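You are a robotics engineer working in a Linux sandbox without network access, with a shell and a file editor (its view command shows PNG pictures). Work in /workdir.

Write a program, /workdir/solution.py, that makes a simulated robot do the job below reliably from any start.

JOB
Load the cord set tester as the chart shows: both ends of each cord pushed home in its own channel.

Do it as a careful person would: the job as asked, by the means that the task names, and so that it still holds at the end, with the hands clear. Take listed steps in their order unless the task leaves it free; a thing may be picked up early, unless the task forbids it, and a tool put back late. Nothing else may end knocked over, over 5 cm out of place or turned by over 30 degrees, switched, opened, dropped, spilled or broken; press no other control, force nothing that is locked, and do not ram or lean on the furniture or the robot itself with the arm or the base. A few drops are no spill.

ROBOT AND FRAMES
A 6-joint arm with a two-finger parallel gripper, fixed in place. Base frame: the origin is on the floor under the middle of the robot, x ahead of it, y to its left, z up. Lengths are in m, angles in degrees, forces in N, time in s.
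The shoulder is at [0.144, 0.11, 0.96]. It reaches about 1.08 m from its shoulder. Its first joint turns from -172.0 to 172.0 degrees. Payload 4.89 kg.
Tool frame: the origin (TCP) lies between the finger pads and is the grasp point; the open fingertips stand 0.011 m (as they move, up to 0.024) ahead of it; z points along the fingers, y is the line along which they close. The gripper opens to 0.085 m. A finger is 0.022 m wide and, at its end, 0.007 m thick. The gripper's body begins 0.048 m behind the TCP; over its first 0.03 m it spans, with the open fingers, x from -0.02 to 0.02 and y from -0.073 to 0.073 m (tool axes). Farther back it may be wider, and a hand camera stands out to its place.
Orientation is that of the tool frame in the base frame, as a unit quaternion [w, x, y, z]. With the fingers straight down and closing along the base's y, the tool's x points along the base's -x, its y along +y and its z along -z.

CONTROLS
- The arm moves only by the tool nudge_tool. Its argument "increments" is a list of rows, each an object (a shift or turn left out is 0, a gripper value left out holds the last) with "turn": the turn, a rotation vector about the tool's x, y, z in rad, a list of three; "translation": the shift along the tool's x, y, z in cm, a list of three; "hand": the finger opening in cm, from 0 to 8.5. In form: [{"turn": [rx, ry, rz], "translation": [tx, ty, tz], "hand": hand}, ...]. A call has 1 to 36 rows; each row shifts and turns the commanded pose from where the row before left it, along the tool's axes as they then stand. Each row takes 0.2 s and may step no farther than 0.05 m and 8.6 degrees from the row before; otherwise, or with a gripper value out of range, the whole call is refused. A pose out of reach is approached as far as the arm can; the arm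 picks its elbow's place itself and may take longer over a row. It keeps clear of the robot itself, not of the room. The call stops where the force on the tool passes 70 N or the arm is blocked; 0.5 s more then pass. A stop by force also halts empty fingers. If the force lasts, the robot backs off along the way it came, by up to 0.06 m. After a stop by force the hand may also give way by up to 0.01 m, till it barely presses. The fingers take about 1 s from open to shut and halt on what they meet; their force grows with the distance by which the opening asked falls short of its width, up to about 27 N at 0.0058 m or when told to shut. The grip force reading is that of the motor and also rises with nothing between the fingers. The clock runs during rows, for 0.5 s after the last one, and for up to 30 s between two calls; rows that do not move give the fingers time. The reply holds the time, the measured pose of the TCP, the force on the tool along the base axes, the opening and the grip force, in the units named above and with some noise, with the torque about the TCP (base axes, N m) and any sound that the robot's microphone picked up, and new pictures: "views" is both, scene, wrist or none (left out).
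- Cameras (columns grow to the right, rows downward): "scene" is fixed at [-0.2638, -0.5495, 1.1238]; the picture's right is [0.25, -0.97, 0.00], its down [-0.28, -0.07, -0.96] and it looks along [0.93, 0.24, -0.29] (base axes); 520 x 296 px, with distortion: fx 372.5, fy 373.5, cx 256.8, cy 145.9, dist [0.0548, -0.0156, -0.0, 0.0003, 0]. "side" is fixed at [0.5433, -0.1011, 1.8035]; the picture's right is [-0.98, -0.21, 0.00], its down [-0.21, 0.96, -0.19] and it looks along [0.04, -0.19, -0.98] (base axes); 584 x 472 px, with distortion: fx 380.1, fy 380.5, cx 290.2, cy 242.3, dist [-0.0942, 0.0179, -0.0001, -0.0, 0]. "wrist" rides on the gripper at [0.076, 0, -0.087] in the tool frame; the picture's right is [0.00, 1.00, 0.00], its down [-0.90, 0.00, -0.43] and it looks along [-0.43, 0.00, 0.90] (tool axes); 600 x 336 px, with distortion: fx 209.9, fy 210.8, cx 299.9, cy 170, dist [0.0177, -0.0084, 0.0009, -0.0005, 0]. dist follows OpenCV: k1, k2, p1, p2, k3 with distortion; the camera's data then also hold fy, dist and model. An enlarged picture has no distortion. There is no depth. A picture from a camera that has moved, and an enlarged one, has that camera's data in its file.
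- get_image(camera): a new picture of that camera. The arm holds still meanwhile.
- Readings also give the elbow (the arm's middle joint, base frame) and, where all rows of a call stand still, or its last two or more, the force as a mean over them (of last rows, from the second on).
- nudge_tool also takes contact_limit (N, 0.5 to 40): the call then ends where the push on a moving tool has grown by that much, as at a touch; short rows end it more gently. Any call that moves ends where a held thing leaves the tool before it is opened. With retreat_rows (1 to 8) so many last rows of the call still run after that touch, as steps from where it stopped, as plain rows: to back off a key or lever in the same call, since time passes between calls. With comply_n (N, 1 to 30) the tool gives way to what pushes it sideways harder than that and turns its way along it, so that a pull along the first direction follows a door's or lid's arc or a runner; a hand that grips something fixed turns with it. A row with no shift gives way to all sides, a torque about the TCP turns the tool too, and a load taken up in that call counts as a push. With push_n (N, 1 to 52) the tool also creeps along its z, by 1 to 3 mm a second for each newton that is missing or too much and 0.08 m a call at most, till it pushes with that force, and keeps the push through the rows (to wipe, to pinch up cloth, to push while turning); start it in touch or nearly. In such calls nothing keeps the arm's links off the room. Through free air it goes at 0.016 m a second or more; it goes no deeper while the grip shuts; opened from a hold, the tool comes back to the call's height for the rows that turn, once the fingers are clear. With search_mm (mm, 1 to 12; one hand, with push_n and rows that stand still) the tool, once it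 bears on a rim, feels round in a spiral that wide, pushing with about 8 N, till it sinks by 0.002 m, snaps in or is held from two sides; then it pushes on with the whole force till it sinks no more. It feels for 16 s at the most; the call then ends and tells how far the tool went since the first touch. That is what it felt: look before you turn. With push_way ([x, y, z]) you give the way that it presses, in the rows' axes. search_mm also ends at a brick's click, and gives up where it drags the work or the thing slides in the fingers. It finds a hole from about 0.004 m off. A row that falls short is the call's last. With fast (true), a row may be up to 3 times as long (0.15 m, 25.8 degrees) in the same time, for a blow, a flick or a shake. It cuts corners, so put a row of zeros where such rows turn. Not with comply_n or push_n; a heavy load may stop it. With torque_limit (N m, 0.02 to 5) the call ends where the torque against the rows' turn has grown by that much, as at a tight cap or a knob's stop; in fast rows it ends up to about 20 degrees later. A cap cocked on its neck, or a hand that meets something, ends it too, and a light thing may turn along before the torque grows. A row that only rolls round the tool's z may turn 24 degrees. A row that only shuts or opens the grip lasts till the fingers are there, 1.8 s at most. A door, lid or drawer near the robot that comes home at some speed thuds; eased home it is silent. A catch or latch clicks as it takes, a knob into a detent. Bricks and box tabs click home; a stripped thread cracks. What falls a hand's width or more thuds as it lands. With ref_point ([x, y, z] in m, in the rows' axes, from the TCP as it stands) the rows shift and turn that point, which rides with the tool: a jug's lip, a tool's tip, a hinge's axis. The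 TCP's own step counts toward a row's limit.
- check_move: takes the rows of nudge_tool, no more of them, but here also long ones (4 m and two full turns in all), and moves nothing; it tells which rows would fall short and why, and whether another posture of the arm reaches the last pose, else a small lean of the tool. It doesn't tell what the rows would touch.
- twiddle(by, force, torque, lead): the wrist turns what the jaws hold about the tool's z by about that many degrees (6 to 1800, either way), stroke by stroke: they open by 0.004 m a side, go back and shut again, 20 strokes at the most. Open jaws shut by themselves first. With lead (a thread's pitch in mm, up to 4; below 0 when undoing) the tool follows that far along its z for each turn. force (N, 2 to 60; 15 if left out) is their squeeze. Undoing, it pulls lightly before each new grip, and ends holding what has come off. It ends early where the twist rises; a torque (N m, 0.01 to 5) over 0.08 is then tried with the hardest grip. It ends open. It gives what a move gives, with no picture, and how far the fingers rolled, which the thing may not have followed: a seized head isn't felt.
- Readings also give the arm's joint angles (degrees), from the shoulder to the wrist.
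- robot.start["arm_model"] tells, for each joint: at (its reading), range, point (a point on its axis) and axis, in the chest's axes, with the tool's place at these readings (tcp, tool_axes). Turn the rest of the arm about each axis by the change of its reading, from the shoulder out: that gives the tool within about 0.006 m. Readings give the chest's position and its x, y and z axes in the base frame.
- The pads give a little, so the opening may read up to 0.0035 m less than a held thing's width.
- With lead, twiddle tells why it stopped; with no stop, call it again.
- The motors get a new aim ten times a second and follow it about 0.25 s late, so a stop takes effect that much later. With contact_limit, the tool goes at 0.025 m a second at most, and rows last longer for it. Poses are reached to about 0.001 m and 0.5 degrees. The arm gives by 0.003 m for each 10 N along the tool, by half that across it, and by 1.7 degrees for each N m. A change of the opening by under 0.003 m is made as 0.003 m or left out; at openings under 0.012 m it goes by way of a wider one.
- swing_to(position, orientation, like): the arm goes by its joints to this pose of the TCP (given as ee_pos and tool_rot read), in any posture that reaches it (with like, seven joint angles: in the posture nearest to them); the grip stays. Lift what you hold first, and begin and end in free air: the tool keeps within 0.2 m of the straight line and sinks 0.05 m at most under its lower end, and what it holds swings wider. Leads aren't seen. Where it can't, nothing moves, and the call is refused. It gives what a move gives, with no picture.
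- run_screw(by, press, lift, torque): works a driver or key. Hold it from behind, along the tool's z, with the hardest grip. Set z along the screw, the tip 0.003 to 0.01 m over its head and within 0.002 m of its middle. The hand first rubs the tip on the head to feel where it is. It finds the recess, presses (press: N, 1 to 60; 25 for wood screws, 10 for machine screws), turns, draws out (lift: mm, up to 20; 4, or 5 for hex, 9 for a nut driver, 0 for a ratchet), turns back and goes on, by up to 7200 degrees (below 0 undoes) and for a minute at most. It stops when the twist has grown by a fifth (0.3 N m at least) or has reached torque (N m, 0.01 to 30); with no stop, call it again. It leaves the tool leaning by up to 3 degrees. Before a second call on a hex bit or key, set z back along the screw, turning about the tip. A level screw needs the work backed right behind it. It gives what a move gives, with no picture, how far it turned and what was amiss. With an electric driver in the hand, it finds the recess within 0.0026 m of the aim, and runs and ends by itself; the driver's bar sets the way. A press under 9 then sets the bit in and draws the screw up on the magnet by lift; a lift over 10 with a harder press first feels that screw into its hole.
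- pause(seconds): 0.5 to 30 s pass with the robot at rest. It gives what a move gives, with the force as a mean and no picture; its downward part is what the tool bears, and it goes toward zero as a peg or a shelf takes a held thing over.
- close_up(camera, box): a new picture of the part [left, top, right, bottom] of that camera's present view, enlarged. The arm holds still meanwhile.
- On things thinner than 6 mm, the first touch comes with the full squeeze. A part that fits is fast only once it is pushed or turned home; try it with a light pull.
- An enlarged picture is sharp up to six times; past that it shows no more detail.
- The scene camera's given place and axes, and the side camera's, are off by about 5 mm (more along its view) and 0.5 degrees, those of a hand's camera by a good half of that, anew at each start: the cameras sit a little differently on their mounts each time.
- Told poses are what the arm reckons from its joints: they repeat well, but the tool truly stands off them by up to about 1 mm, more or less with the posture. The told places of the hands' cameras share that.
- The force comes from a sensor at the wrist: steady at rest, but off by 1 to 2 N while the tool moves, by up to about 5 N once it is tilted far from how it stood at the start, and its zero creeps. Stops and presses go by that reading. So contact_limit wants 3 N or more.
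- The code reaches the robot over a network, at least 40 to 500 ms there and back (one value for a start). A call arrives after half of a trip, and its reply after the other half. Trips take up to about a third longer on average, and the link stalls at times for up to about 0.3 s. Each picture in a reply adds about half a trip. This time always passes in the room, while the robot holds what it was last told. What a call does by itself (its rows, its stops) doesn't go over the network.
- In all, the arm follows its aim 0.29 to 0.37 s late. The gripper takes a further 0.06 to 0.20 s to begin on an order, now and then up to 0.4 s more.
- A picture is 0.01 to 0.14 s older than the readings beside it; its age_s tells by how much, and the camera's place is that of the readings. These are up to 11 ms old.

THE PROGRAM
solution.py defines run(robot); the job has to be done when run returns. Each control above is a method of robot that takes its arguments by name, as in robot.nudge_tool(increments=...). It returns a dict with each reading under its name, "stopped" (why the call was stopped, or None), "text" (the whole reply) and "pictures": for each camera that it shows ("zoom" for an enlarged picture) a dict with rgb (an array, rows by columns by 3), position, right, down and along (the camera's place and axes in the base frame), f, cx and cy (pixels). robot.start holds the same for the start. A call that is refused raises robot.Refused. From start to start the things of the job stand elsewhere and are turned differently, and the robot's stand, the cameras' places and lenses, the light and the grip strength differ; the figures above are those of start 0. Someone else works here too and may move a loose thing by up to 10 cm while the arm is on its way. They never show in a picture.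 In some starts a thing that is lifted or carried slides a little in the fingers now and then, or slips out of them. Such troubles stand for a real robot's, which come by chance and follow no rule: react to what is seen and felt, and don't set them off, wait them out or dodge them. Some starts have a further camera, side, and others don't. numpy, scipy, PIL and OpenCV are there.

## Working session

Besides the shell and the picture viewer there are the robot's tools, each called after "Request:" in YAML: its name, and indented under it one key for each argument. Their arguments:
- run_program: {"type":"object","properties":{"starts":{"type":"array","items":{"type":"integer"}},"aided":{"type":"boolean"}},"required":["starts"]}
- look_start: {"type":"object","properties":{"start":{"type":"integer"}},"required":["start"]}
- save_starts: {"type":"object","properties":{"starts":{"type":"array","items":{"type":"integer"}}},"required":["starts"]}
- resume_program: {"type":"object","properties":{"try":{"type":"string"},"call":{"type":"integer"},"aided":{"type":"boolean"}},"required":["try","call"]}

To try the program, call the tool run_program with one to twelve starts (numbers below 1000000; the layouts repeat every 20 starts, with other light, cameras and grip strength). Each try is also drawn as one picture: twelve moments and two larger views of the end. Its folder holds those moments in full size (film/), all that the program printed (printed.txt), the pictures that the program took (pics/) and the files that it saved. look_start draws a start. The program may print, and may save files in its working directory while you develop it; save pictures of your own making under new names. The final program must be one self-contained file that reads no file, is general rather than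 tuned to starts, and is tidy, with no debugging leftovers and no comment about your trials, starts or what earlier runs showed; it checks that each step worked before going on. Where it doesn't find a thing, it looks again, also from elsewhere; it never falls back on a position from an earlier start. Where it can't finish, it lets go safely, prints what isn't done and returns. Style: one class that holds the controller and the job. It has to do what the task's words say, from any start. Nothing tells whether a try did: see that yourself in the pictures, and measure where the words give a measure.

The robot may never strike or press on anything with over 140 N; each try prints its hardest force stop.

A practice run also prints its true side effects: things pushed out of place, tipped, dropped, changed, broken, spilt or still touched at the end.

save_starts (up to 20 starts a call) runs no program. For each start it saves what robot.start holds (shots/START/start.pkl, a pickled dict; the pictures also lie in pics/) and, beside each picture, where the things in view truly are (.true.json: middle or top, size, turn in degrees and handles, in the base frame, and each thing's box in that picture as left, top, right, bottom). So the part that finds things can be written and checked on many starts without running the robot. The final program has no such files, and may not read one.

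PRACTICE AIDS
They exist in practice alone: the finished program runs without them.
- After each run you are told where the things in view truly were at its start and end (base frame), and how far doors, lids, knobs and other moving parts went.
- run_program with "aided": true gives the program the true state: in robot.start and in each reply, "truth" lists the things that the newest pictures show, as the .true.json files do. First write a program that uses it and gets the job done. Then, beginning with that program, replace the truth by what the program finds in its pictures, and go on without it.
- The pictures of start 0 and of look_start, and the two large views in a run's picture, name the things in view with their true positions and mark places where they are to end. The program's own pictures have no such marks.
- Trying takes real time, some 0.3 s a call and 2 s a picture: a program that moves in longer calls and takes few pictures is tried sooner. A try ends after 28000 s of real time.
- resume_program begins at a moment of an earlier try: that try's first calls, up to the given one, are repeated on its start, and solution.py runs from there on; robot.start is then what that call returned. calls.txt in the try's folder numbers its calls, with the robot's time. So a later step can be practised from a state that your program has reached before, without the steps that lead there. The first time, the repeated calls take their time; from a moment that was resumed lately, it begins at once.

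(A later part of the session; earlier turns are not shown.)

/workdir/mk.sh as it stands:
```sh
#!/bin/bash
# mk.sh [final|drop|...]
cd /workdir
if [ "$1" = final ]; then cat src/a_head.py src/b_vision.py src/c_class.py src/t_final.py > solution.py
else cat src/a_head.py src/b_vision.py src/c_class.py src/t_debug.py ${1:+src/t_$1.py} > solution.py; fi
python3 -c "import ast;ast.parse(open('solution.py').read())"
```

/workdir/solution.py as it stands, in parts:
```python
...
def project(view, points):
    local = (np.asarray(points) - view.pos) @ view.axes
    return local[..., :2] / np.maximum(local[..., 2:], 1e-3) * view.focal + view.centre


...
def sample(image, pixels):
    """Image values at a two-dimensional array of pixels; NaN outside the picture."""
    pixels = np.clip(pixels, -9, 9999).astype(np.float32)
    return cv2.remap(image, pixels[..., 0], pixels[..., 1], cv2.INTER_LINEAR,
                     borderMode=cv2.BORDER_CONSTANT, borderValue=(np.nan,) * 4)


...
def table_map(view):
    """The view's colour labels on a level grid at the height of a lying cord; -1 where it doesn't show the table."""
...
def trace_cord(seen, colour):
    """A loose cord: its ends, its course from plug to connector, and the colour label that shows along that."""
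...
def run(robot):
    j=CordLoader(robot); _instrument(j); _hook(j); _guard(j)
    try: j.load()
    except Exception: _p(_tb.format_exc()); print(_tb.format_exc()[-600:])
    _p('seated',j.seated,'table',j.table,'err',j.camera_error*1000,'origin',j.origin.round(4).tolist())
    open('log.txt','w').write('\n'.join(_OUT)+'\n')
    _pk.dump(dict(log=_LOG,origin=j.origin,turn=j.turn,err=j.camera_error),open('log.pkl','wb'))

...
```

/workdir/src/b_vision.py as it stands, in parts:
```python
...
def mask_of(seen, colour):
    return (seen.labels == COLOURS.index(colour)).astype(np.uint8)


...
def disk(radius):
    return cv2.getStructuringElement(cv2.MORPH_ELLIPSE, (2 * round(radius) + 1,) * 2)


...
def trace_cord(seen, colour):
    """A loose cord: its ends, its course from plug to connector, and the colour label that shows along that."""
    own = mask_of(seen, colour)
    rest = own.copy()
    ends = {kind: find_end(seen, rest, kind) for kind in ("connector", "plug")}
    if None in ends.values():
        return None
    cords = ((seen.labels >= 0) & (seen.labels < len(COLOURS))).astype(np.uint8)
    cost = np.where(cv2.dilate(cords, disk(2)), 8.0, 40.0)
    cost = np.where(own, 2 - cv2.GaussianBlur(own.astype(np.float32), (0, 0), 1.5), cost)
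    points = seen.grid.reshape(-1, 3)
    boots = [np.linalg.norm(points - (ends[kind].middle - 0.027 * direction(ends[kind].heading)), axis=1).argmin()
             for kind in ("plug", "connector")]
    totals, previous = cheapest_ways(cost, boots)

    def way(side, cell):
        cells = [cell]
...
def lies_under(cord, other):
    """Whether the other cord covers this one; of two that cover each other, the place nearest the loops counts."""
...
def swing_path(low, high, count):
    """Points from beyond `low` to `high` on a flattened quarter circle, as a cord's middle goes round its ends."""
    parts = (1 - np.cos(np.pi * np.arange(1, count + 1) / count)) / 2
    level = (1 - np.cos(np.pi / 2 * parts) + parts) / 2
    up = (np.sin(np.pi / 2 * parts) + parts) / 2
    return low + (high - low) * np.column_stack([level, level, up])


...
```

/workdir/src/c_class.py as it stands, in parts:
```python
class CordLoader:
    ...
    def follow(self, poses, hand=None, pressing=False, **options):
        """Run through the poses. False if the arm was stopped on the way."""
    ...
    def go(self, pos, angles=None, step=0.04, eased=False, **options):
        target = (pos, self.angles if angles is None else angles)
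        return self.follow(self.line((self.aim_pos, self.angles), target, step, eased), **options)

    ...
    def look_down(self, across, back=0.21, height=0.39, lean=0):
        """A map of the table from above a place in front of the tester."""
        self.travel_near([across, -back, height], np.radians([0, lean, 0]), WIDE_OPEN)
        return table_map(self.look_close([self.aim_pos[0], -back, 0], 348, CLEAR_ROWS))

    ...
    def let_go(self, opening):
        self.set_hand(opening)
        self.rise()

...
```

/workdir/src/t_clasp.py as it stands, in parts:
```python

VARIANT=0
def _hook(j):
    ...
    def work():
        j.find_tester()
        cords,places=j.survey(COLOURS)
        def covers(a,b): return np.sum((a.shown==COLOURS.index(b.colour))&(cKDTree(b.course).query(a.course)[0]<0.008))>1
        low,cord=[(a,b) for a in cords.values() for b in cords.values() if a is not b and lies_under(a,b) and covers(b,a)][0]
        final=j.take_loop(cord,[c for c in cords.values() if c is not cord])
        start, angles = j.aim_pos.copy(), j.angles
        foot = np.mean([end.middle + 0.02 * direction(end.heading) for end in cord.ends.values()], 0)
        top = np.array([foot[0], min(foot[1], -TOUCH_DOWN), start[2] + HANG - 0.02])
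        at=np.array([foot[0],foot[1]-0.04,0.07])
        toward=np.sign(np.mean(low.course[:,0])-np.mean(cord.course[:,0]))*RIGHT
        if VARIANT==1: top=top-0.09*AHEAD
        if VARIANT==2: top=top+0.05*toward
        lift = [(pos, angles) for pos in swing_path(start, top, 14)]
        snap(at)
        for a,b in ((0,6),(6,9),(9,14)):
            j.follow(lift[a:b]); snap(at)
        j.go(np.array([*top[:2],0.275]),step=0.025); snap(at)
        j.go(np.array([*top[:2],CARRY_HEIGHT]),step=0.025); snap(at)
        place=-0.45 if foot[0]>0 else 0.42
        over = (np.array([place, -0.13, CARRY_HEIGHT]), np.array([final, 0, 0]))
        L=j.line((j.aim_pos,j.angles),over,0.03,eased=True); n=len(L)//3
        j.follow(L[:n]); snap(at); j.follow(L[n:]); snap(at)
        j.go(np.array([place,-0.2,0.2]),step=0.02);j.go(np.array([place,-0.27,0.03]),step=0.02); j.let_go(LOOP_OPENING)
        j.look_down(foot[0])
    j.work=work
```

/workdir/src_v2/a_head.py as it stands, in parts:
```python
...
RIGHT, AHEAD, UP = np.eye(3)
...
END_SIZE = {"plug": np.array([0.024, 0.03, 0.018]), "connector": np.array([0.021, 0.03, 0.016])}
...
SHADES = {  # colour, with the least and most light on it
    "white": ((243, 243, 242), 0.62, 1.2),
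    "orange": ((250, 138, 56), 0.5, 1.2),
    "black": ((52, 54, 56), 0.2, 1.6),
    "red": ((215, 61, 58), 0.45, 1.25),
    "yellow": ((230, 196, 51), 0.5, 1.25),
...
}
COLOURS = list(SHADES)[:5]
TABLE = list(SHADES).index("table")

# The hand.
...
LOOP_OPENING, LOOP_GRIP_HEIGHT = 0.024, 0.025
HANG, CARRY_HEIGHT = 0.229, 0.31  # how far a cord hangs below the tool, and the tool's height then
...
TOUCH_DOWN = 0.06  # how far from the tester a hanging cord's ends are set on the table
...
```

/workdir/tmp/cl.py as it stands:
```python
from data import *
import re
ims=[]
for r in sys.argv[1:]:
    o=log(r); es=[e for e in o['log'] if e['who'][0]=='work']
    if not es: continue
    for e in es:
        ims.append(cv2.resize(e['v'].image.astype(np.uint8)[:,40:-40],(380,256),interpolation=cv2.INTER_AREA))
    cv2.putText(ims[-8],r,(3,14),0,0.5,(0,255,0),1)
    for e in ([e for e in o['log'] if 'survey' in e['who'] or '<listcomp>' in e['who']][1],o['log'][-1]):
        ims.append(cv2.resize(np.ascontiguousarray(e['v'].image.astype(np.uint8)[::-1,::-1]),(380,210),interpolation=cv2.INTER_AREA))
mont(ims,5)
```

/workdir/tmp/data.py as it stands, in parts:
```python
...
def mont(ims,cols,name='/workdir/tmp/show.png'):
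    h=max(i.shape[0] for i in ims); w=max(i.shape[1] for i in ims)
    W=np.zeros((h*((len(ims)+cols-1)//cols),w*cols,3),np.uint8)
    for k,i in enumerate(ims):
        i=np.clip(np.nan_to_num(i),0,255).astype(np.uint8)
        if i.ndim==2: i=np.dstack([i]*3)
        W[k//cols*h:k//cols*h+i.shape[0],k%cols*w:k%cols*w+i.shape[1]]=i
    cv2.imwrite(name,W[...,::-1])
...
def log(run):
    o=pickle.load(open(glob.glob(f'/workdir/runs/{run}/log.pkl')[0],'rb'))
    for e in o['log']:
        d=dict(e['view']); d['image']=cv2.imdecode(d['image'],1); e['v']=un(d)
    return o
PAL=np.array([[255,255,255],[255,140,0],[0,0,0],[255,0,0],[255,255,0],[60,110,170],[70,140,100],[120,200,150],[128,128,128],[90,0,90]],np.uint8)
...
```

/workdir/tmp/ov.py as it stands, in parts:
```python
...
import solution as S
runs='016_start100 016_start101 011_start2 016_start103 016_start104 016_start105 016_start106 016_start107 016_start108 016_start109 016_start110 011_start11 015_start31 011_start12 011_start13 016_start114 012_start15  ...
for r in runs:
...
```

View /workdir/tmp/show.png

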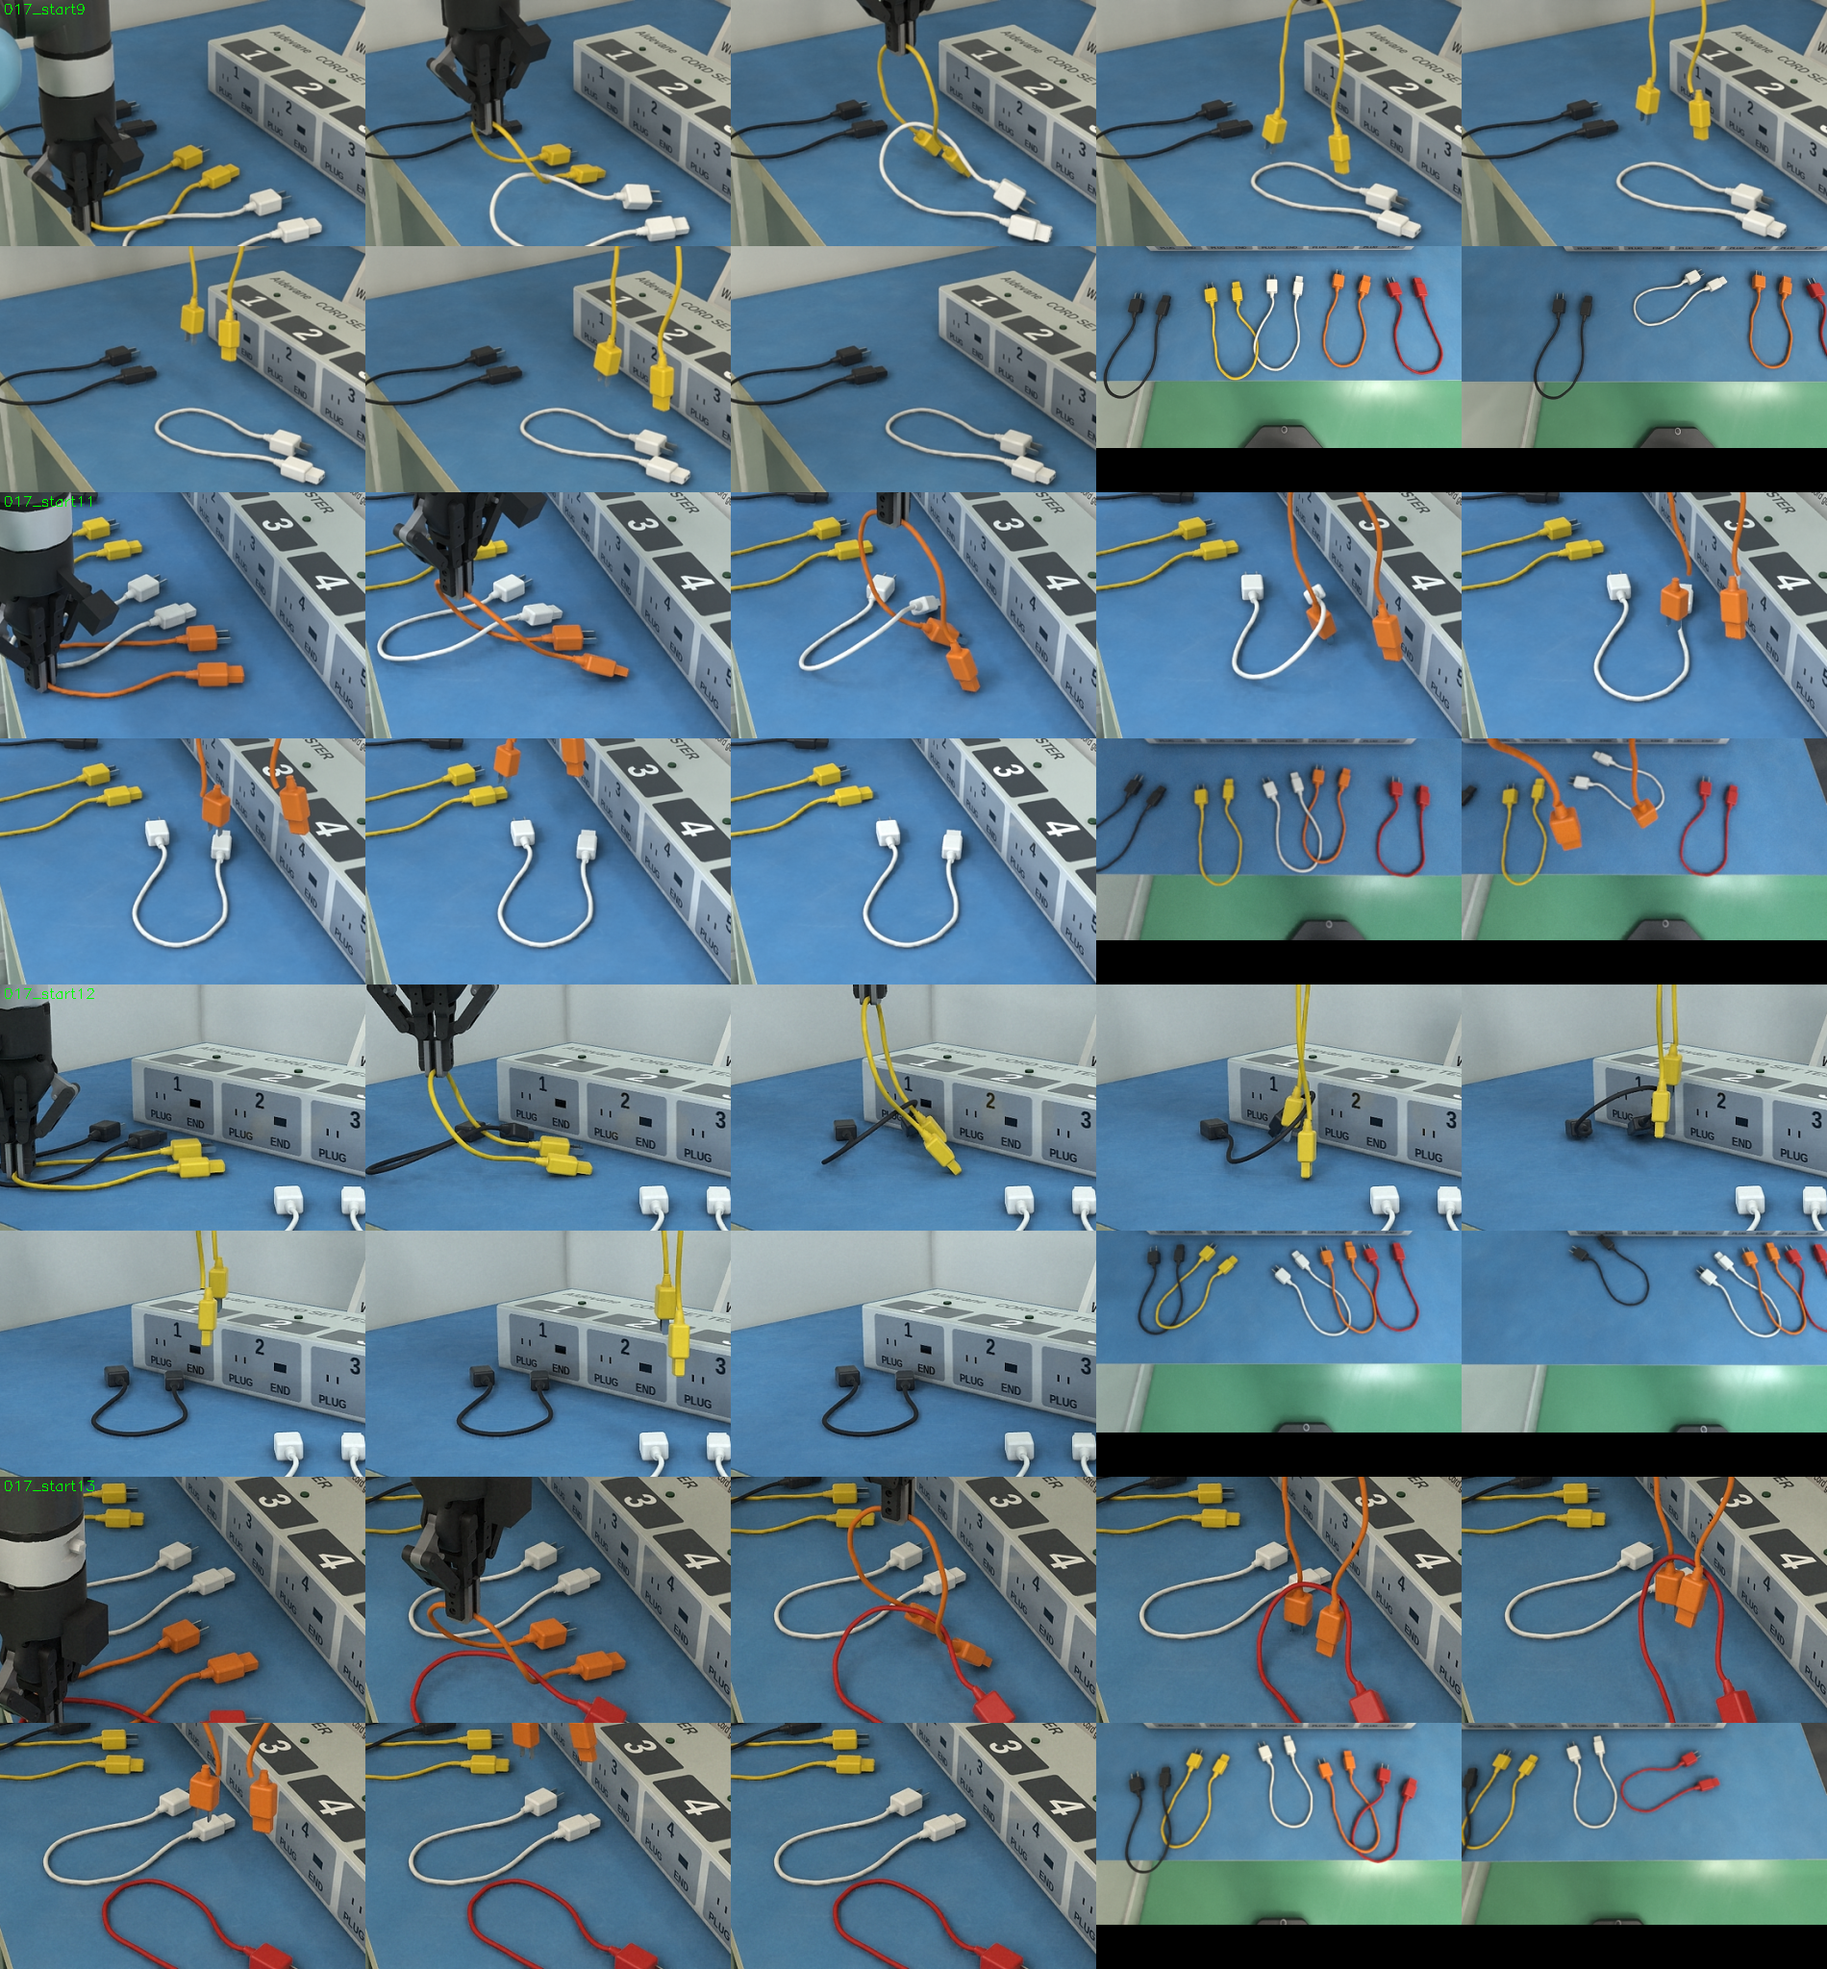

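```bash
cd /workdir && python3 - <<'E'
p='src/t_clasp.py'; s=open(p).read()
s=s.replace('VARIANT=0','VARIANT=1')
s=s.replace("low,cord=[(a,b) for a in cords.values() for b in cords.values() if a is not b and lies_under(a,b) and covers(b,a)][0]","low,cord=max([(a,b) for a in cords.values() for b in cords.values() if a is not b and lies_under(a,b)],key=lambda p:covers(p[1],p[0]))")
s=s.replace("j.go(np.array([place,-0.2,0.2]),step=0.02);j.go(np.array([place,-0.27,0.03]),step=0.02); j.let_go(LOOP_OPENING)\n        j.look_down(foot[0])",
"touch = np.array([place, -TOUCH_DOWN, HANG + 0.006]); j.go(touch,step=0.02,eased=True); j.follow([(pos, over[1]) for pos in swing_path(np.array([place, -TOUCH_DOWN - 0.205, 0.028]), touch, 14)[-2::-1]]); j.let_go(LOOP_OPENING)\n        j.look_down(foot[0]); j.seated={c:set(END_SIZE) for c in COLOURS}")
s=s.replace("top=top-0.09*AHEAD","top=start+(top-start)*[0.35,0.35,1]")
open(p,'w').write(s)
E
./mk.sh clasp
```

```text
(no output)
```

Request:
run_program:
  starts: [9,11,12,13,19]

```text
start 9: the program ran to its end; ended at 88 s after 53 calls; force stops 0; side effects: none; picture: runs/018_start9/film.png
truly, at the start (base frame, m): white cord middle [0.369, -0.348, 0.745]; white plug middle [0.457, -0.415, 0.749], turned -134.0 degrees; white connector middle [0.411, -0.454, 0.748], turned -144.0 degrees; orange cord middle [0.276, -0.453, 0.744]; orange plug middle [0.357, -0.532, 0.749], turned -148.0 degrees; orange connector middle [0.305, -0.562, 0.748], turned -156.0 degrees; black cord middle [0.544, -0.106, 0.744]; black plug middle [0.637, -0.171, 0.749], turned -132.0 degrees; black connector middle [0.59, -0.209, 0.748], turned -140.0 degrees; red cord middle [0.159, -0.547, 0.744]; red plug middle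 [0.255, -0.605, 0.749], turned -128.0 degrees; red connector middle [0.211, -0.646, 0.748], turned -136.0 degrees; yellow cord middle [0.425, -0.272, 0.746]; yellow plug middle [0.54, -0.303, 0.749], turned -122.0 degrees; yellow connector middle [0.499, -0.346, 0.748], turned -125.0 degrees
truly, at the end (base frame, m): white cord middle [0.4, -0.333, 0.744]; white plug middle [0.462, -0.415, 0.749], turned -154.0 degrees; white connector middle [0.416, -0.454, 0.748], turned -162.0 degrees; orange cord middle [0.276, -0.453, 0.744]; orange plug middle [0.357, -0.532, 0.749], turned -148.0 degrees; orange connector middle [0.305, -0.562, 0.748], turned -156.0 degrees; black cord middle [0.544, -0.106, 0.744]; black plug middle [0.637, -0.171, 0.749], turned -132.0 degrees; black connector middle [0.59, -0.209, 0.748], turned -140.0 degrees; red cord middle [0.159, -0.547, 0.744]; red plug middle [0.255, -0.605, 0.749], turned -128.0 degrees; red connector middle [0.211, -0.646, 0.748], turned -136.0 degrees; yellow cord middle [0.073, -0.653, 0.744]; yellow plug middle [0.179, -0.702, 0.749], turned -140.0 degrees; yellow connector middle [0.114, -0.763, 0.748], turned -146.0 degrees
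All cords are plugged in.

start 11: the program ran to its end; ended at 79 s after 53 calls; force stops 0; side effects: none; picture: runs/018_start11/film.png
truly, at the start (base frame, m): white cord middle [0.472, -0.227, 0.744]; white plug middle [0.584, -0.255, 0.749], turned -112.0 degrees; white connector middle [0.548, -0.307, 0.749], turned -121.0 degrees; orange cord middle [0.444, -0.281, 0.745]; orange plug middle [0.527, -0.356, 0.749], turned -146.0 degrees; orange connector middle [0.48, -0.391, 0.748], turned -155.0 degrees; black cord middle [0.74, 0.051, 0.744]; black plug middle [0.804, -0.042, 0.749], turned -153.0 degrees; black connector middle [0.747, -0.062, 0.748], turned -161.0 degrees; red cord middle [0.313, -0.37, 0.744]; red plug middle [0.386, -0.456, 0.749], turned -146.0 degrees; red connector middle [0.331, -0.481, 0.748], turned -154.0 degrees; yellow cord middle [0.571, -0.101, 0.744]; yellow plug middle [0.678, -0.136, 0.749], turned -125.0 degrees; yellow connector middle [0.645, -0.186, 0.748], turned -133.0 degrees
truly, at the end (base frame, m): white cord middle [0.466, -0.24, 0.744]; white plug middle [0.584, -0.257, 0.749], turned -104.0 degrees; white connector middle [0.543, -0.319, 0.748], turned -117.0 degrees; orange cord middle [0.827, 0.102, 0.747]; orange plug middle [0.937, 0.028, 0.749], turned -141.0 degrees; orange connector middle [0.817, -0.015, 0.748], turned -162.0 degrees; black cord middle [0.74, 0.051, 0.744]; black plug middle [0.804, -0.042, 0.749], turned -153.0 degrees; black connector middle [0.747, -0.062, 0.748], turned -161.0 degrees; red cord middle [0.313, -0.37, 0.744]; red plug middle [0.386, -0.456, 0.749], turned -146.0 degrees; red connector middle [0.331, -0.481, 0.748], turned -154.0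 degrees; yellow cord middle [0.571, -0.101, 0.744]; yellow plug middle [0.678, -0.136, 0.749], turned -125.0 degrees; yellow connector middle [0.645, -0.186, 0.748], turned -133.0 degrees
All cords are plugged in.

start 12: the program ran to its end; ended at 79 s after 53 calls; force stops 0; side effects: none; picture: runs/018_start12/film.png
truly, at the start (base frame, m): white cord middle [0.424, -0.406, 0.744]; white plug middle [0.535, -0.388, 0.749], turned -89.0 degrees; white connector middle [0.528, -0.447, 0.748], turned -97.0 degrees; orange cord middle [0.386, -0.462, 0.746]; orange plug middle [0.494, -0.497, 0.749], turned -123.0 degrees; orange connector middle [0.461, -0.548, 0.748], turned -130.0 degrees; black cord middle [0.681, -0.159, 0.744]; black plug middle [0.784, -0.205, 0.749], turned -122.0 degrees; black connector middle [0.746, -0.251, 0.749], turned -129.0 degrees; red cord middle [0.32, -0.528, 0.744]; red plug middle [0.424, -0.576, 0.749], turned -121.0 degrees; red connector middle [0.376, -0.627, 0.748], turned -135.0 degrees; yellow cord middle [0.651, -0.201, 0.745]; yellow plug middle [0.703, -0.303, 0.749], turned -169.0 degrees; yellow connector middle [0.644, -0.313, 0.748], turned -176.0 degrees
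truly, at the end (base frame, m): white cord middle [0.424, -0.406, 0.744]; white plug middle [0.535, -0.388, 0.749], turned -89.0 degrees; white connector middle [0.528, -0.447, 0.748], turned -97.0 degrees; orange cord middle [0.386, -0.462, 0.746]; orange plug middle [0.494, -0.497, 0.749], turned -123.0 degrees; orange connector middle [0.461, -0.548, 0.748], turned -130.0 degrees; black cord middle [0.669, -0.177, 0.744]; black plug middle [0.785, -0.209, 0.749], turned -108.0 degrees; black connector middle [0.746, -0.243, 0.748], turned -111.0 degrees; red cord middle [0.32, -0.528, 0.744]; red plug middle [0.424, -0.576, 0.749], turned -121.0 degrees; red connector middle [0.376, -0.627, 0.748], turned -135.0 degrees; yellow cord middle [0.179, -0.618, 0.744]; yellow plug middle [0.29, -0.641, 0.749], turned -128.0 degrees; yellow connector middle [0.237, -0.729, 0.748], turned -144.0 degrees
All cords are plugged in.

start 13: the program ran to its end; ended at 89 s after 53 calls; force stops 0; side effects: none; picture: runs/018_start13/film.png
truly, at the start (base frame, m): white cord middle [0.415, -0.432, 0.744]; white plug middle [0.524, -0.461, 0.749], turned -113.0 degrees; white connector middle [0.493, -0.512, 0.748], turned -121.0 degrees; orange cord middle [0.29, -0.496, 0.745]; orange plug middle [0.397, -0.527, 0.749], turned -119.0 degrees; orange connector middle [0.369, -0.58, 0.748], turned -133.0 degrees; black cord middle [0.558, -0.175, 0.745]; black plug middle [0.666, -0.21, 0.749], turned -112.0 degrees; black connector middle [0.632, -0.26, 0.748], turned -126.0 degrees; red cord middle [0.239, -0.511, 0.745]; red plug middle [0.296, -0.61, 0.749], turned -153.0 degrees; red connector middle [0.237, -0.621, 0.748], turned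 -166.0 degrees; yellow cord middle [0.542, -0.255, 0.744]; yellow plug middle [0.623, -0.333, 0.749], turned -151.0 degrees; yellow connector middle [0.571, -0.365, 0.748], turned -157.0 degrees
truly, at the end (base frame, m): white cord middle [0.415, -0.432, 0.744]; white plug middle [0.524, -0.461, 0.749], turned -113.0 degrees; white connector middle [0.493, -0.512, 0.748], turned -121.0 degrees; orange cord middle [0.724, -0.076, 0.744]; orange plug middle [0.83, -0.141, 0.749], turned -139.0 degrees; orange connector middle [0.748, -0.186, 0.748], turned -150.0 degrees; black cord middle [0.558, -0.175, 0.745]; black plug middle [0.666, -0.21, 0.749], turned -112.0 degrees; black connector middle [0.632, -0.26, 0.748], turned -126.0 degrees; red cord middle [0.261, -0.516, 0.773]; red plug middle [0.282, -0.615, 0.754], turned 99.0 degrees; red connector middle [0.222, -0.621, 0.751], turned 79.0 degrees; yellow cord middle [0.542, -0.255, 0.744]; yellow plug middle [0.623, -0.333, 0.749], turned -151.0 degrees; yellow connector middle [0.571, -0.365, 0.748], turned -157.0 degrees
All cords are plugged in.

start 19: the program ran to its end; ended at 150 s after 81 calls; force stops 0; side effects: none; picture: runs/018_start19/film.png
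truly, at the start (base frame, m): white cord middle [0.432, -0.357, 0.744]; white plug middle [0.541, -0.387, 0.749], turned -114.0 degrees; white connector middle [0.509, -0.438, 0.748], turned -122.0 degrees; orange cord middle [0.373, -0.462, 0.744]; orange plug middle [0.474, -0.514, 0.749], turned -132.0 degrees; orange connector middle [0.433, -0.558, 0.748], turned -140.0 degrees; black cord middle [0.607, -0.202, 0.745]; black plug middle [0.721, -0.19, 0.749], turned -91.0 degrees; black connector middle [0.707, -0.249, 0.748], turned -99.0 degrees; red cord middle [0.208, -0.562, 0.744]; red plug middle [0.312, -0.608, 0.749], turned -120.0 degrees; red connector middle [0.273, -0.654, 0.748], turned -128.0 degrees; yellow cord middle [0.575, -0.24, 0.745]; yellow plug middle [0.653, -0.322, 0.749], turned -152.0 degrees; yellow connector middle [0.599, -0.35, 0.748], turned -160.0 degrees
truly, at the end (base frame, m): white cord middle [0.432, -0.357, 0.744]; white plug middle [0.541, -0.387, 0.749], turned -114.0 degrees; white connector middle [0.509, -0.438, 0.748], turned -122.0 degrees; orange cord middle [0.373, -0.462, 0.744]; orange plug middle [0.474, -0.514, 0.749], turned -132.0 degrees; orange connector middle [0.433, -0.558, 0.748], turned -140.0 degrees; black cord middle [0.607, -0.202, 0.745]; black plug middle [0.721, -0.19, 0.749], turned -91.0 degrees; black connector middle [0.707, -0.249, 0.748], turned -99.0 degrees; red cord middle [0.208, -0.562, 0.744]; red plug middle [0.312, -0.608, 0.749], turned -120.0 degrees; red connector middle [0.273, -0.654, 0.748], turned -128.0 degrees; yellow cord middle [0.575, -0.24, 0.745]; yellow plug middle [0.653, -0.322, 0.749], turned -152.0 degrees; yellow connector middle [0.599, -0.35, 0.748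], turned -160.0 degrees
Interrupted: max() iterable argument is empty
Interrupted: max() iterable argument is empty
Interrupted: max() iterable argument is empty
Not plugged in: white plug, white connector, orange plug, orange connector, black plug, black connector, red plug, red connector, yellow plug, yellow connector
```

```bash
cd /workdir/tmp; sed -i 's/(380,256)/(320,216)/; s/(380,210)/(320,177)/' cl.py; python3 cl.py 018_start9 018_start11 018_start12 018_start13 018_start19
```

```text
(no output)
```

View /workdir/tmp/show.png

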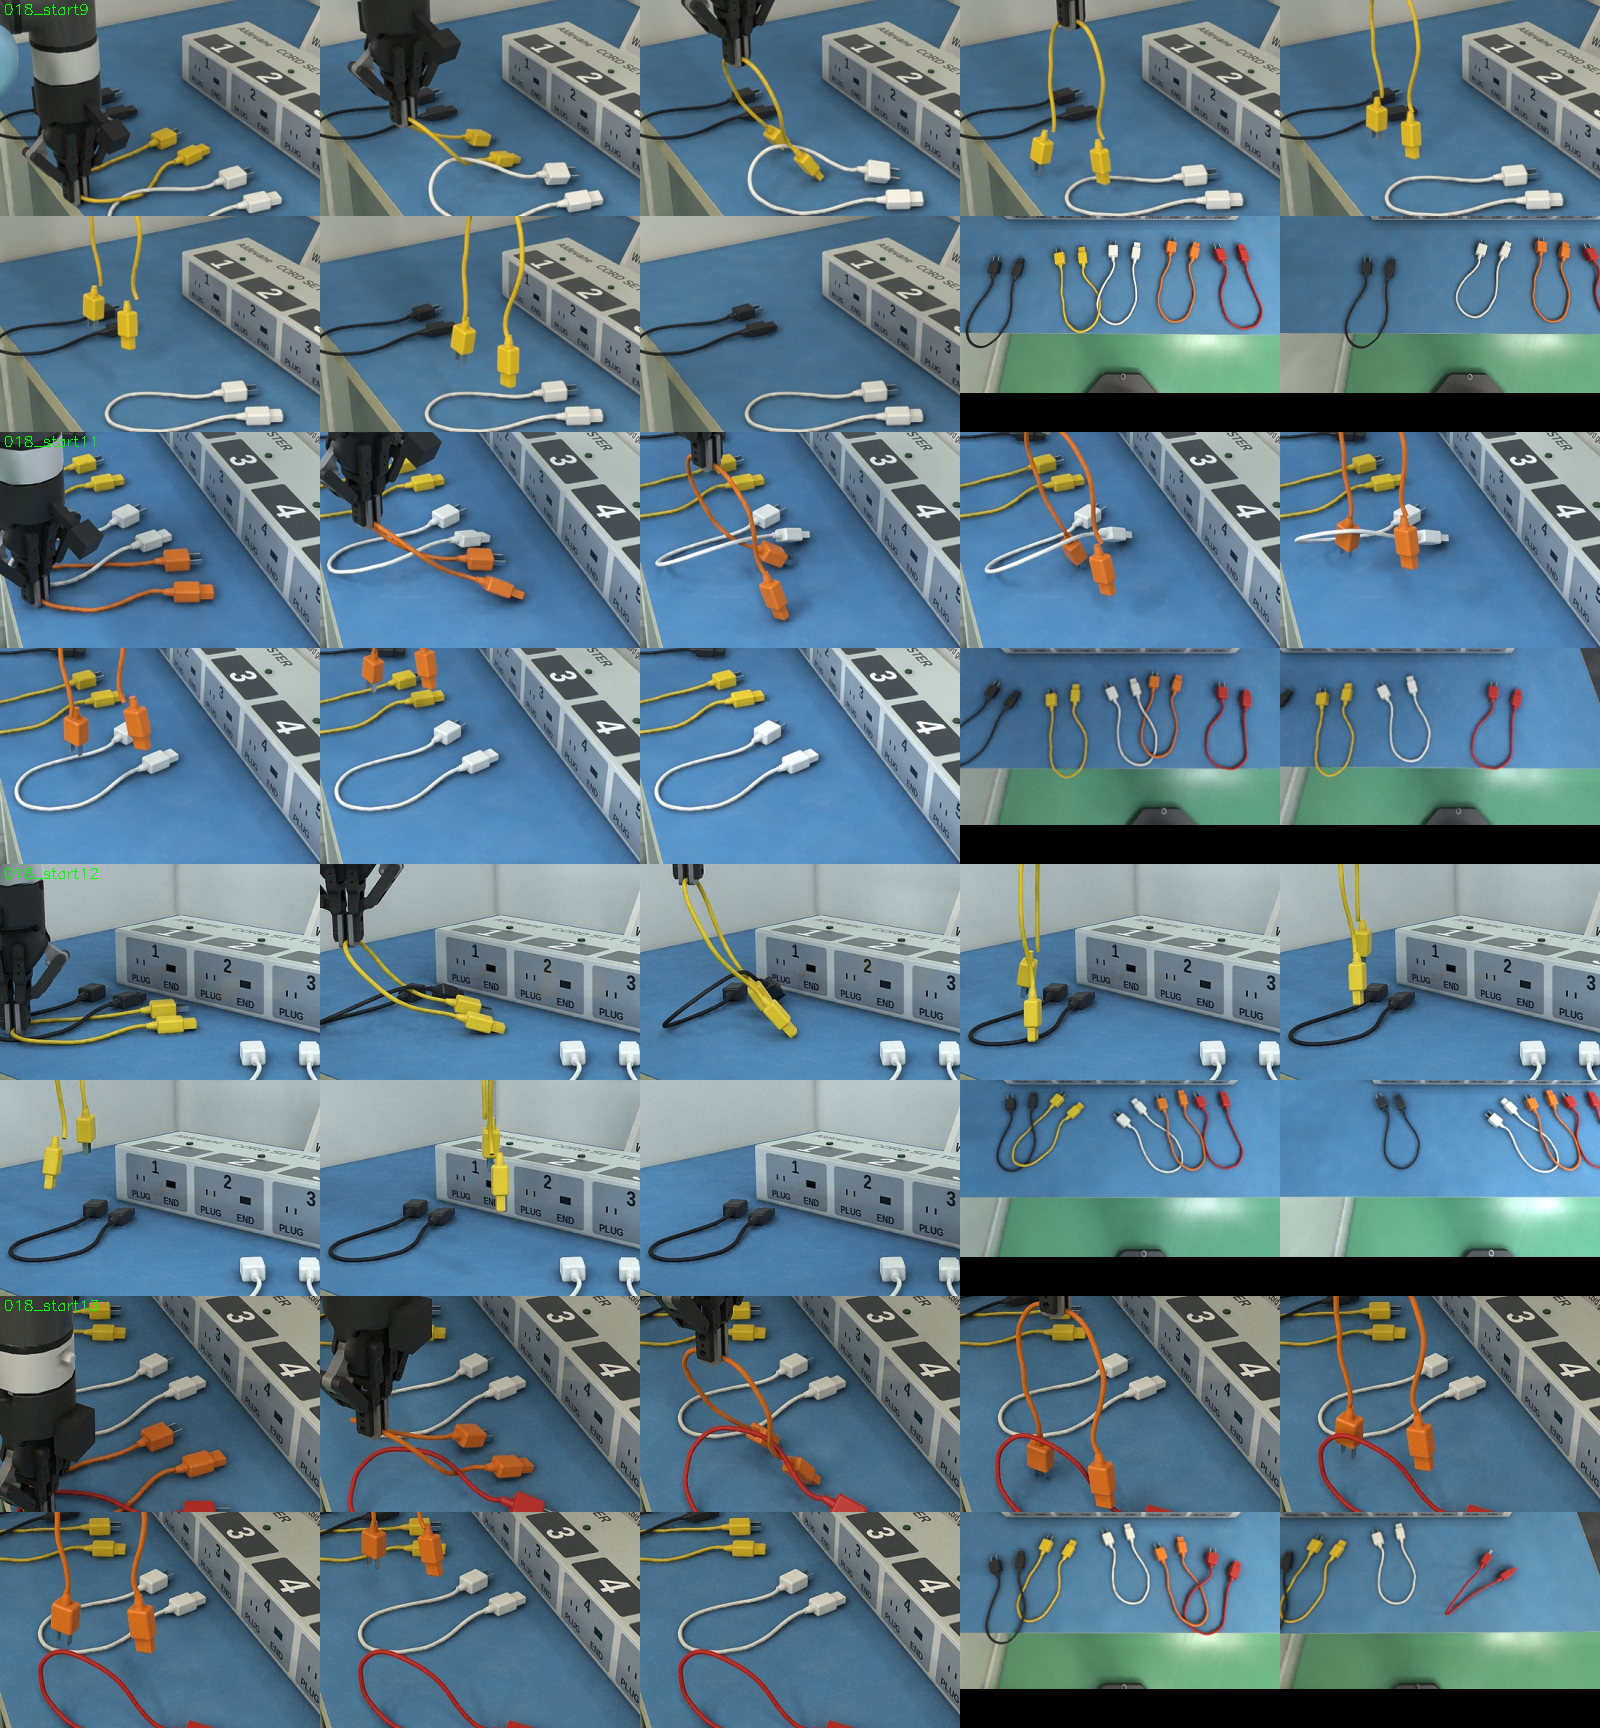

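```bash
cd /workdir/tmp; ./../mk.sh; cat > x1.py <<'E'
from data import *
import solution as S
from scipy.spatial import cKDTree
ims=[]
for r in ['018_start19','012_start19','016_start119']:
    o=log(r); es=[e for e in o['log'] if 'survey' in e['who'] or '<listcomp>' in e['who']][:3]
    for e in es:
        m=S.table_map(e['v']); a,b=S.trace_cord(m,'black'),S.trace_cord(m,'yellow')
        if not(a and b): continue
        for c,d in((a,b),(b,a)):
            near=cKDTree(d.course).query(c.course)[0]<0.008
            print(r,round(m.view.pos[0],2),c.colour,''.join('woBrYtfsg?'[k] if n else '.' for k,n in zip(c.shown,near)).replace('..',''))
        i,j=np.argmin(abs(m.grid[:,0,1]+0.17)),np.argmin(abs(m.grid[0,:,0]-a.course[:,0].mean()-0.03))
        sl=(slice(i-75,i+75),slice(j-70,j+70))
        ims+= [cv2.resize(x[sl][::-1].astype(np.uint8),None,fx=2.5,fy=2.5,interpolation=0) for x in (np.nan_to_num(S.sample(m.view.image,S.project(m.view,m.grid))),PAL[m.labels])]
mont(ims,4)
E
python3 x1.py
```

```text
018_start19 -0.0 black BBBBBBBBBBBBBBBBBBBBBBBBBBBBBBBYYYYYBBBBBB
018_start19 -0.0 yellow YYYYYYYYYYYYYYYY.YYYYYYYBBBYYYYYYYYYYYYYY.
018_start19 -0.28 black .BBBBBBBBBBBBBBBBBBBBBBBBBBBBBBBBBBBBBBBBBBBBBBBBBBBBBBBBBBBBBBBBBBBBBBBBBBBBBBBBBBBBBBBBBBBBBBBBBBBBBB
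018_start19 -0.28 yellow .YYYYYYYYYYYYYYYYYYYYYYYYYYYYYYYYYYYYYYYYYYYYYYYYYYYYYYYYYYYYYYYYYYYYYYYYYYYYYYYYYYYYYYYYYYYYYYYYYYY.
012_start19 -0.28 black .BBBBBBBBBBBBBBBBBBBBBBBBBBBBBBBBBBBBBBBBBBBBBBBBBBBBBBBBBBBBBBBBBBBBBBBBBBBBBBBBBBBBBBBBBBBBBBBBBBBBBB
012_start19 -0.28 yellow YYYYYYYYYYYYYYYYYYYYYYYYYYYYYYYYYYYYYYYYYYYYYYYYYYYYYYYYYYYYYYYYYYYYYYYYYYYYYYYYYYYYYYYYYYYYYYYYYYY
012_start19 -0.0 black BBBBBBBBBBBBBBBBBBBBBBBBBBB.BBBBBYYYYYBBBB.
012_start19 -0.0 yellow .YYYYYYYYYYYYYYYYYYYYYYYBBBBYYYYYYYYYYYYYY
016_start119 -0.28 black BBBBBBBBBBBBBBBBBBBBBBBBBBBBBBBBBBBBBBBBBBBBBBBBBBBBBBBBBBBBBBBBBBBBBBBBBBBBBBBBBBBBBBBBBBBBBBBBBBBBBBB
016_start119 -0.28 yellow YYYYYYYYYYYYYYYYYYYYYYYYYYYYYYYYYYYYYYYYYYYYYYYYYYYYYYYYYYYYYYYYYYYYYYYYYYYYYYYYYYYYYYYYYYYYYYYYYYY.
016_start119 0.0 black .BBBBBBBBBBBBBBBBBBBBBBBBBBBBBBBYYYYYBBBBB
016_start119 0.0 yellow .YYYYYYYYYYYYYYYYYYYYYYYBBBYYYYYYYYYYYYY
```

View /workdir/tmp/show.png

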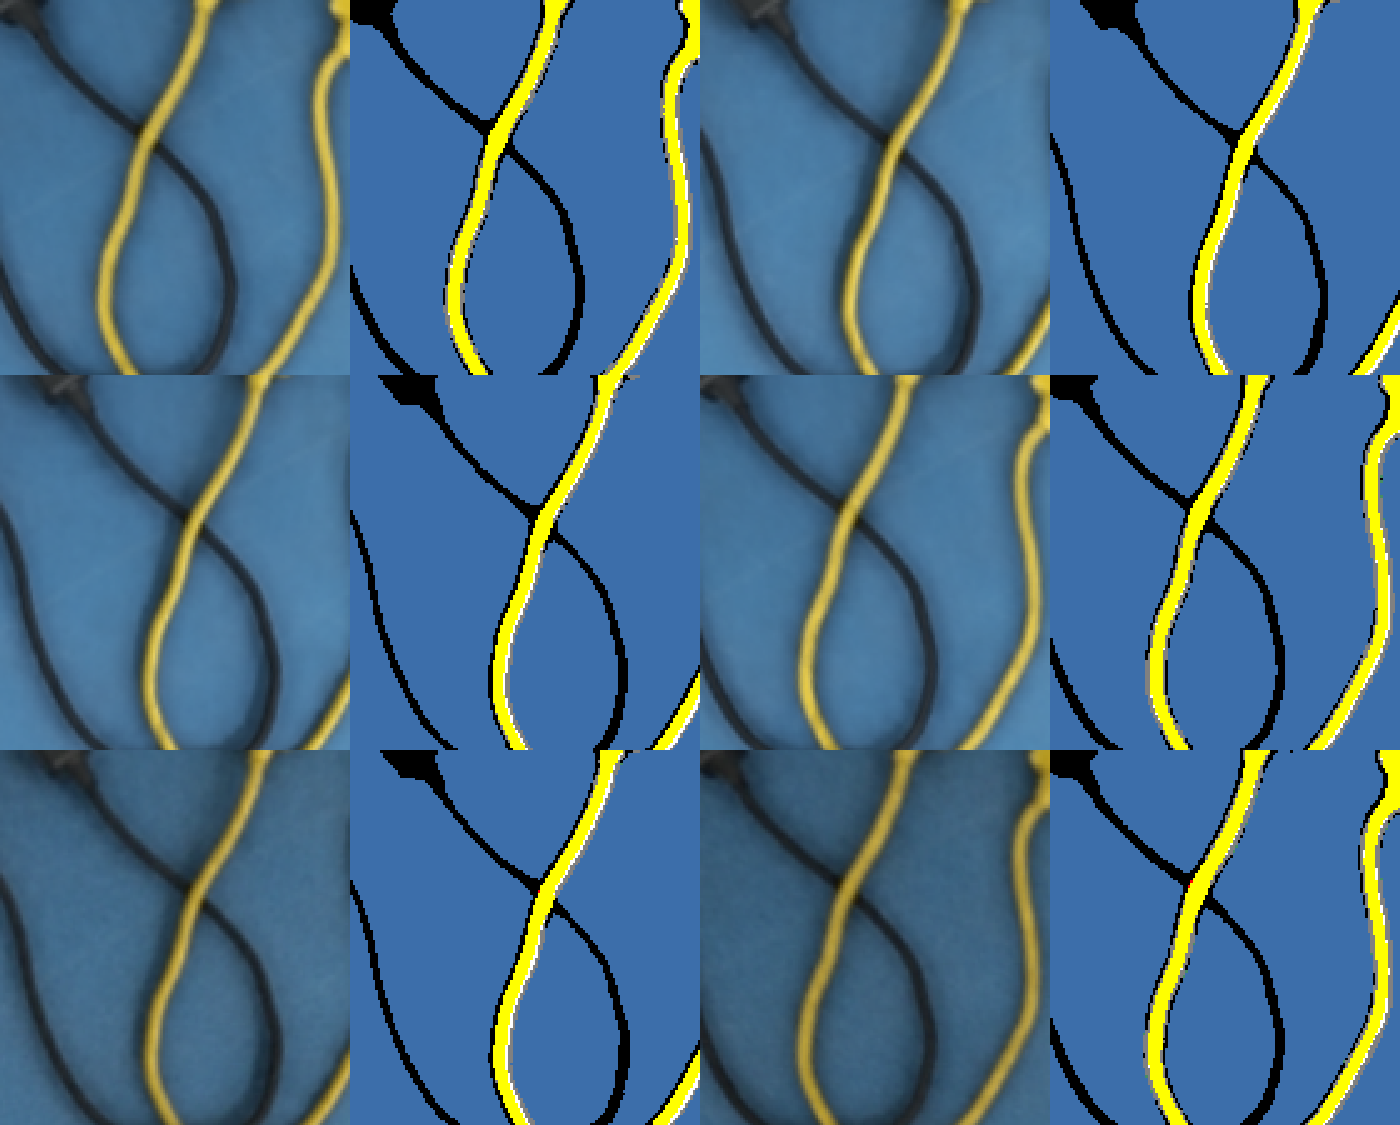

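```bash
cd /workdir && cp solution.py tmp/old_sol.py && python3 - <<'E'
p='src/b_vision.py'; s=open(p).read()
s=s.replace('''    cords = ((seen.labels >= 0) & (seen.labels < len(COLOURS))).astype(np.uint8)
''','''    if colour not in VIVID:  # the rim of a vivid cord can pass for black or white
        own[cv2.dilate(sum(mask_of(seen, other) for other in VIVID), disk(2)) > 0] = 0
    cords = sum(mask_of(seen, other) for other in COLOURS)
''')
open(p,'w').write(s)
p='src/a_head.py'; s=open(p).read()
s=s.replace('''COLOURS = list(SHADES)[:5]
''','''COLOURS = list(SHADES)[:5]
VIVID = ("orange", "red", "yellow")
''')
open(p,'w').write(s)
E
./mk.sh; cd tmp; cat > x2.py <<'E'
from data import *
import solution as S, old_sol as O
from scipy.spatial import cKDTree
from multiprocessing import Pool
import os
def f(r):
    o=log(r); es=[e for e in o['log'] if 'survey' in e['who'] or '<listcomp>' in e['who']][:12]
    out=[];n=0
    for e in es:
        m=S.table_map(e['v'])
        for c in ('black','white'):
            a,b=S.trace_cord(m,c),O.trace_cord(m,c)
            n+=bool(a)
            if bool(a)!=bool(b): out.append((round(e['t']),c,'new' if a else 'old'))
            elif a:
                d=cKDTree(a.course).query(b.course)[0].max()
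                if d>0.003: out.append((round(e['t']),c,round(d*1000),round(a.run[-1],3),round(b.run[-1],3)))
    return r,n,out
runs=[p.split('/')[-2] for p in sorted(glob.glob('/workdir/runs/01[125678]*/log.pkl'))]
print(os.cpu_count())
with Pool() as P:
    for r,n,out in P.imap(f,runs):
        if out: print(r,n,out)
E
time python3 x2.py
```

```text
2
011_start12 12 [(32, 'black', 5, np.float64(0.343), np.float64(0.341)), (113, 'black', 6, np.float64(0.341), np.float64(0.342))]
012_start19 8 [(40, 'black', 43, np.float64(0.343), np.float64(0.3)), (86, 'black', 43, np.float64(0.341), np.float64(0.297))]
016_start114 20 [(35, 'white', 17, np.float64(0.346), np.float64(0.338)), (70, 'white', 7, np.float64(0.345), np.float64(0.347)), (75, 'white', 17, np.float64(0.346), np.float64(0.337)), (173, 'white', 9, np.float64(0.343), np.float64(0.345)), (179, 'white', 17, np.float64(0.346), np.float64(0.338))]
016_start119 10 [(30, 'black', 43, np.float64(0.344), np.float64(0.301)), (34, 'black', 3, np.float64(0.338), np.float64(0.339)), (74, 'black', 43, np.float64(0.394), np.float64(0.351))]
017_start12 4 [(28, 'black', 6, np.float64(0.341), np.float64(0.341)), (30, 'black', 5, np.float64(0.343), np.float64(0.342))]
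017_start19 12 [(40, 'black', 43, np.float64(0.343), np.float64(0.3)), (85, 'black', 5, np.float64(0.338), np.float64(0.338)), (88, 'black', 43, np.float64(0.343), np.float64(0.301)), (136, 'black', 5, np.float64(0.338), np.float64(0.338)), (139, 'black', 43, np.float64(0.393), np.float64(0.349))]
018_start12 4 [(29, 'black', 5, np.float64(0.342), np.float64(0.341))]
018_start19 12 [(39, 'black', 5, np.float64(0.339), np.float64(0.339)), (42, 'black', 43, np.float64(0.344), np.float64(0.3)), (92, 'black', 43, np.float64(0.342), np.float64(0.299)), (141, 'black', 43, np.float64(0.392), np.float64(0.349))]
real	6m11.172s
user	11m43.372s
sys	0m16.930s
```

```bash
cd /workdir/tmp; cat > x3.py <<'E'
from data import *
import solution as S
ims=[]
for r,t,c in [('016_start119',74,'black'),('018_start19',141,'black'),('018_start19',92,'black')]:
    e=min(log(r)['log'],key=lambda e:abs(e['t']-t)); m=S.table_map(e['v']); a=S.trace_cord(m,c)
    print({k:(v.middle.round(3),round(np.degrees(v.heading)),round(v.score,2)) for k,v in a.ends.items()})
    j=np.argmin(abs(m.grid[0,:,0]-a.course[:,0].mean())); i=np.argmin(abs(m.grid[:,0,1]+0.14))
    sl=(slice(i-120,i+120),slice(j-100,j+100))
    im=np.nan_to_num(S.sample(m.view.image,S.project(m.view,m.grid))); P=PAL[m.labels].copy()
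    for p in a.course: k=((p-m.grid[0,0])/0.001).round().astype(int); P[k[1],k[0]]=(0,255,0)
    ims+=[cv2.resize(x[sl][::-1].astype(np.uint8),None,fx=1.5,fy=1.5,interpolation=0) for x in (im,P)]
mont(ims,6)
E
python3 x3.py
```

```text
{'connector': (array([-0.262, -0.091,  0.008]), 36, np.float32(0.9)), 'plug': (array([-0.313, -0.124,  0.009]), -138, np.float32(0.81))}
{'connector': (array([-0.262, -0.091,  0.008]), 36, np.float32(0.89)), 'plug': (array([-0.313, -0.124,  0.009]), -140, np.float32(0.8))}
{'connector': (array([-0.262, -0.091,  0.008]), 36, np.float32(0.88)), 'plug': (array([-0.313, -0.122,  0.009]), 40, np.float32(0.8))}
```

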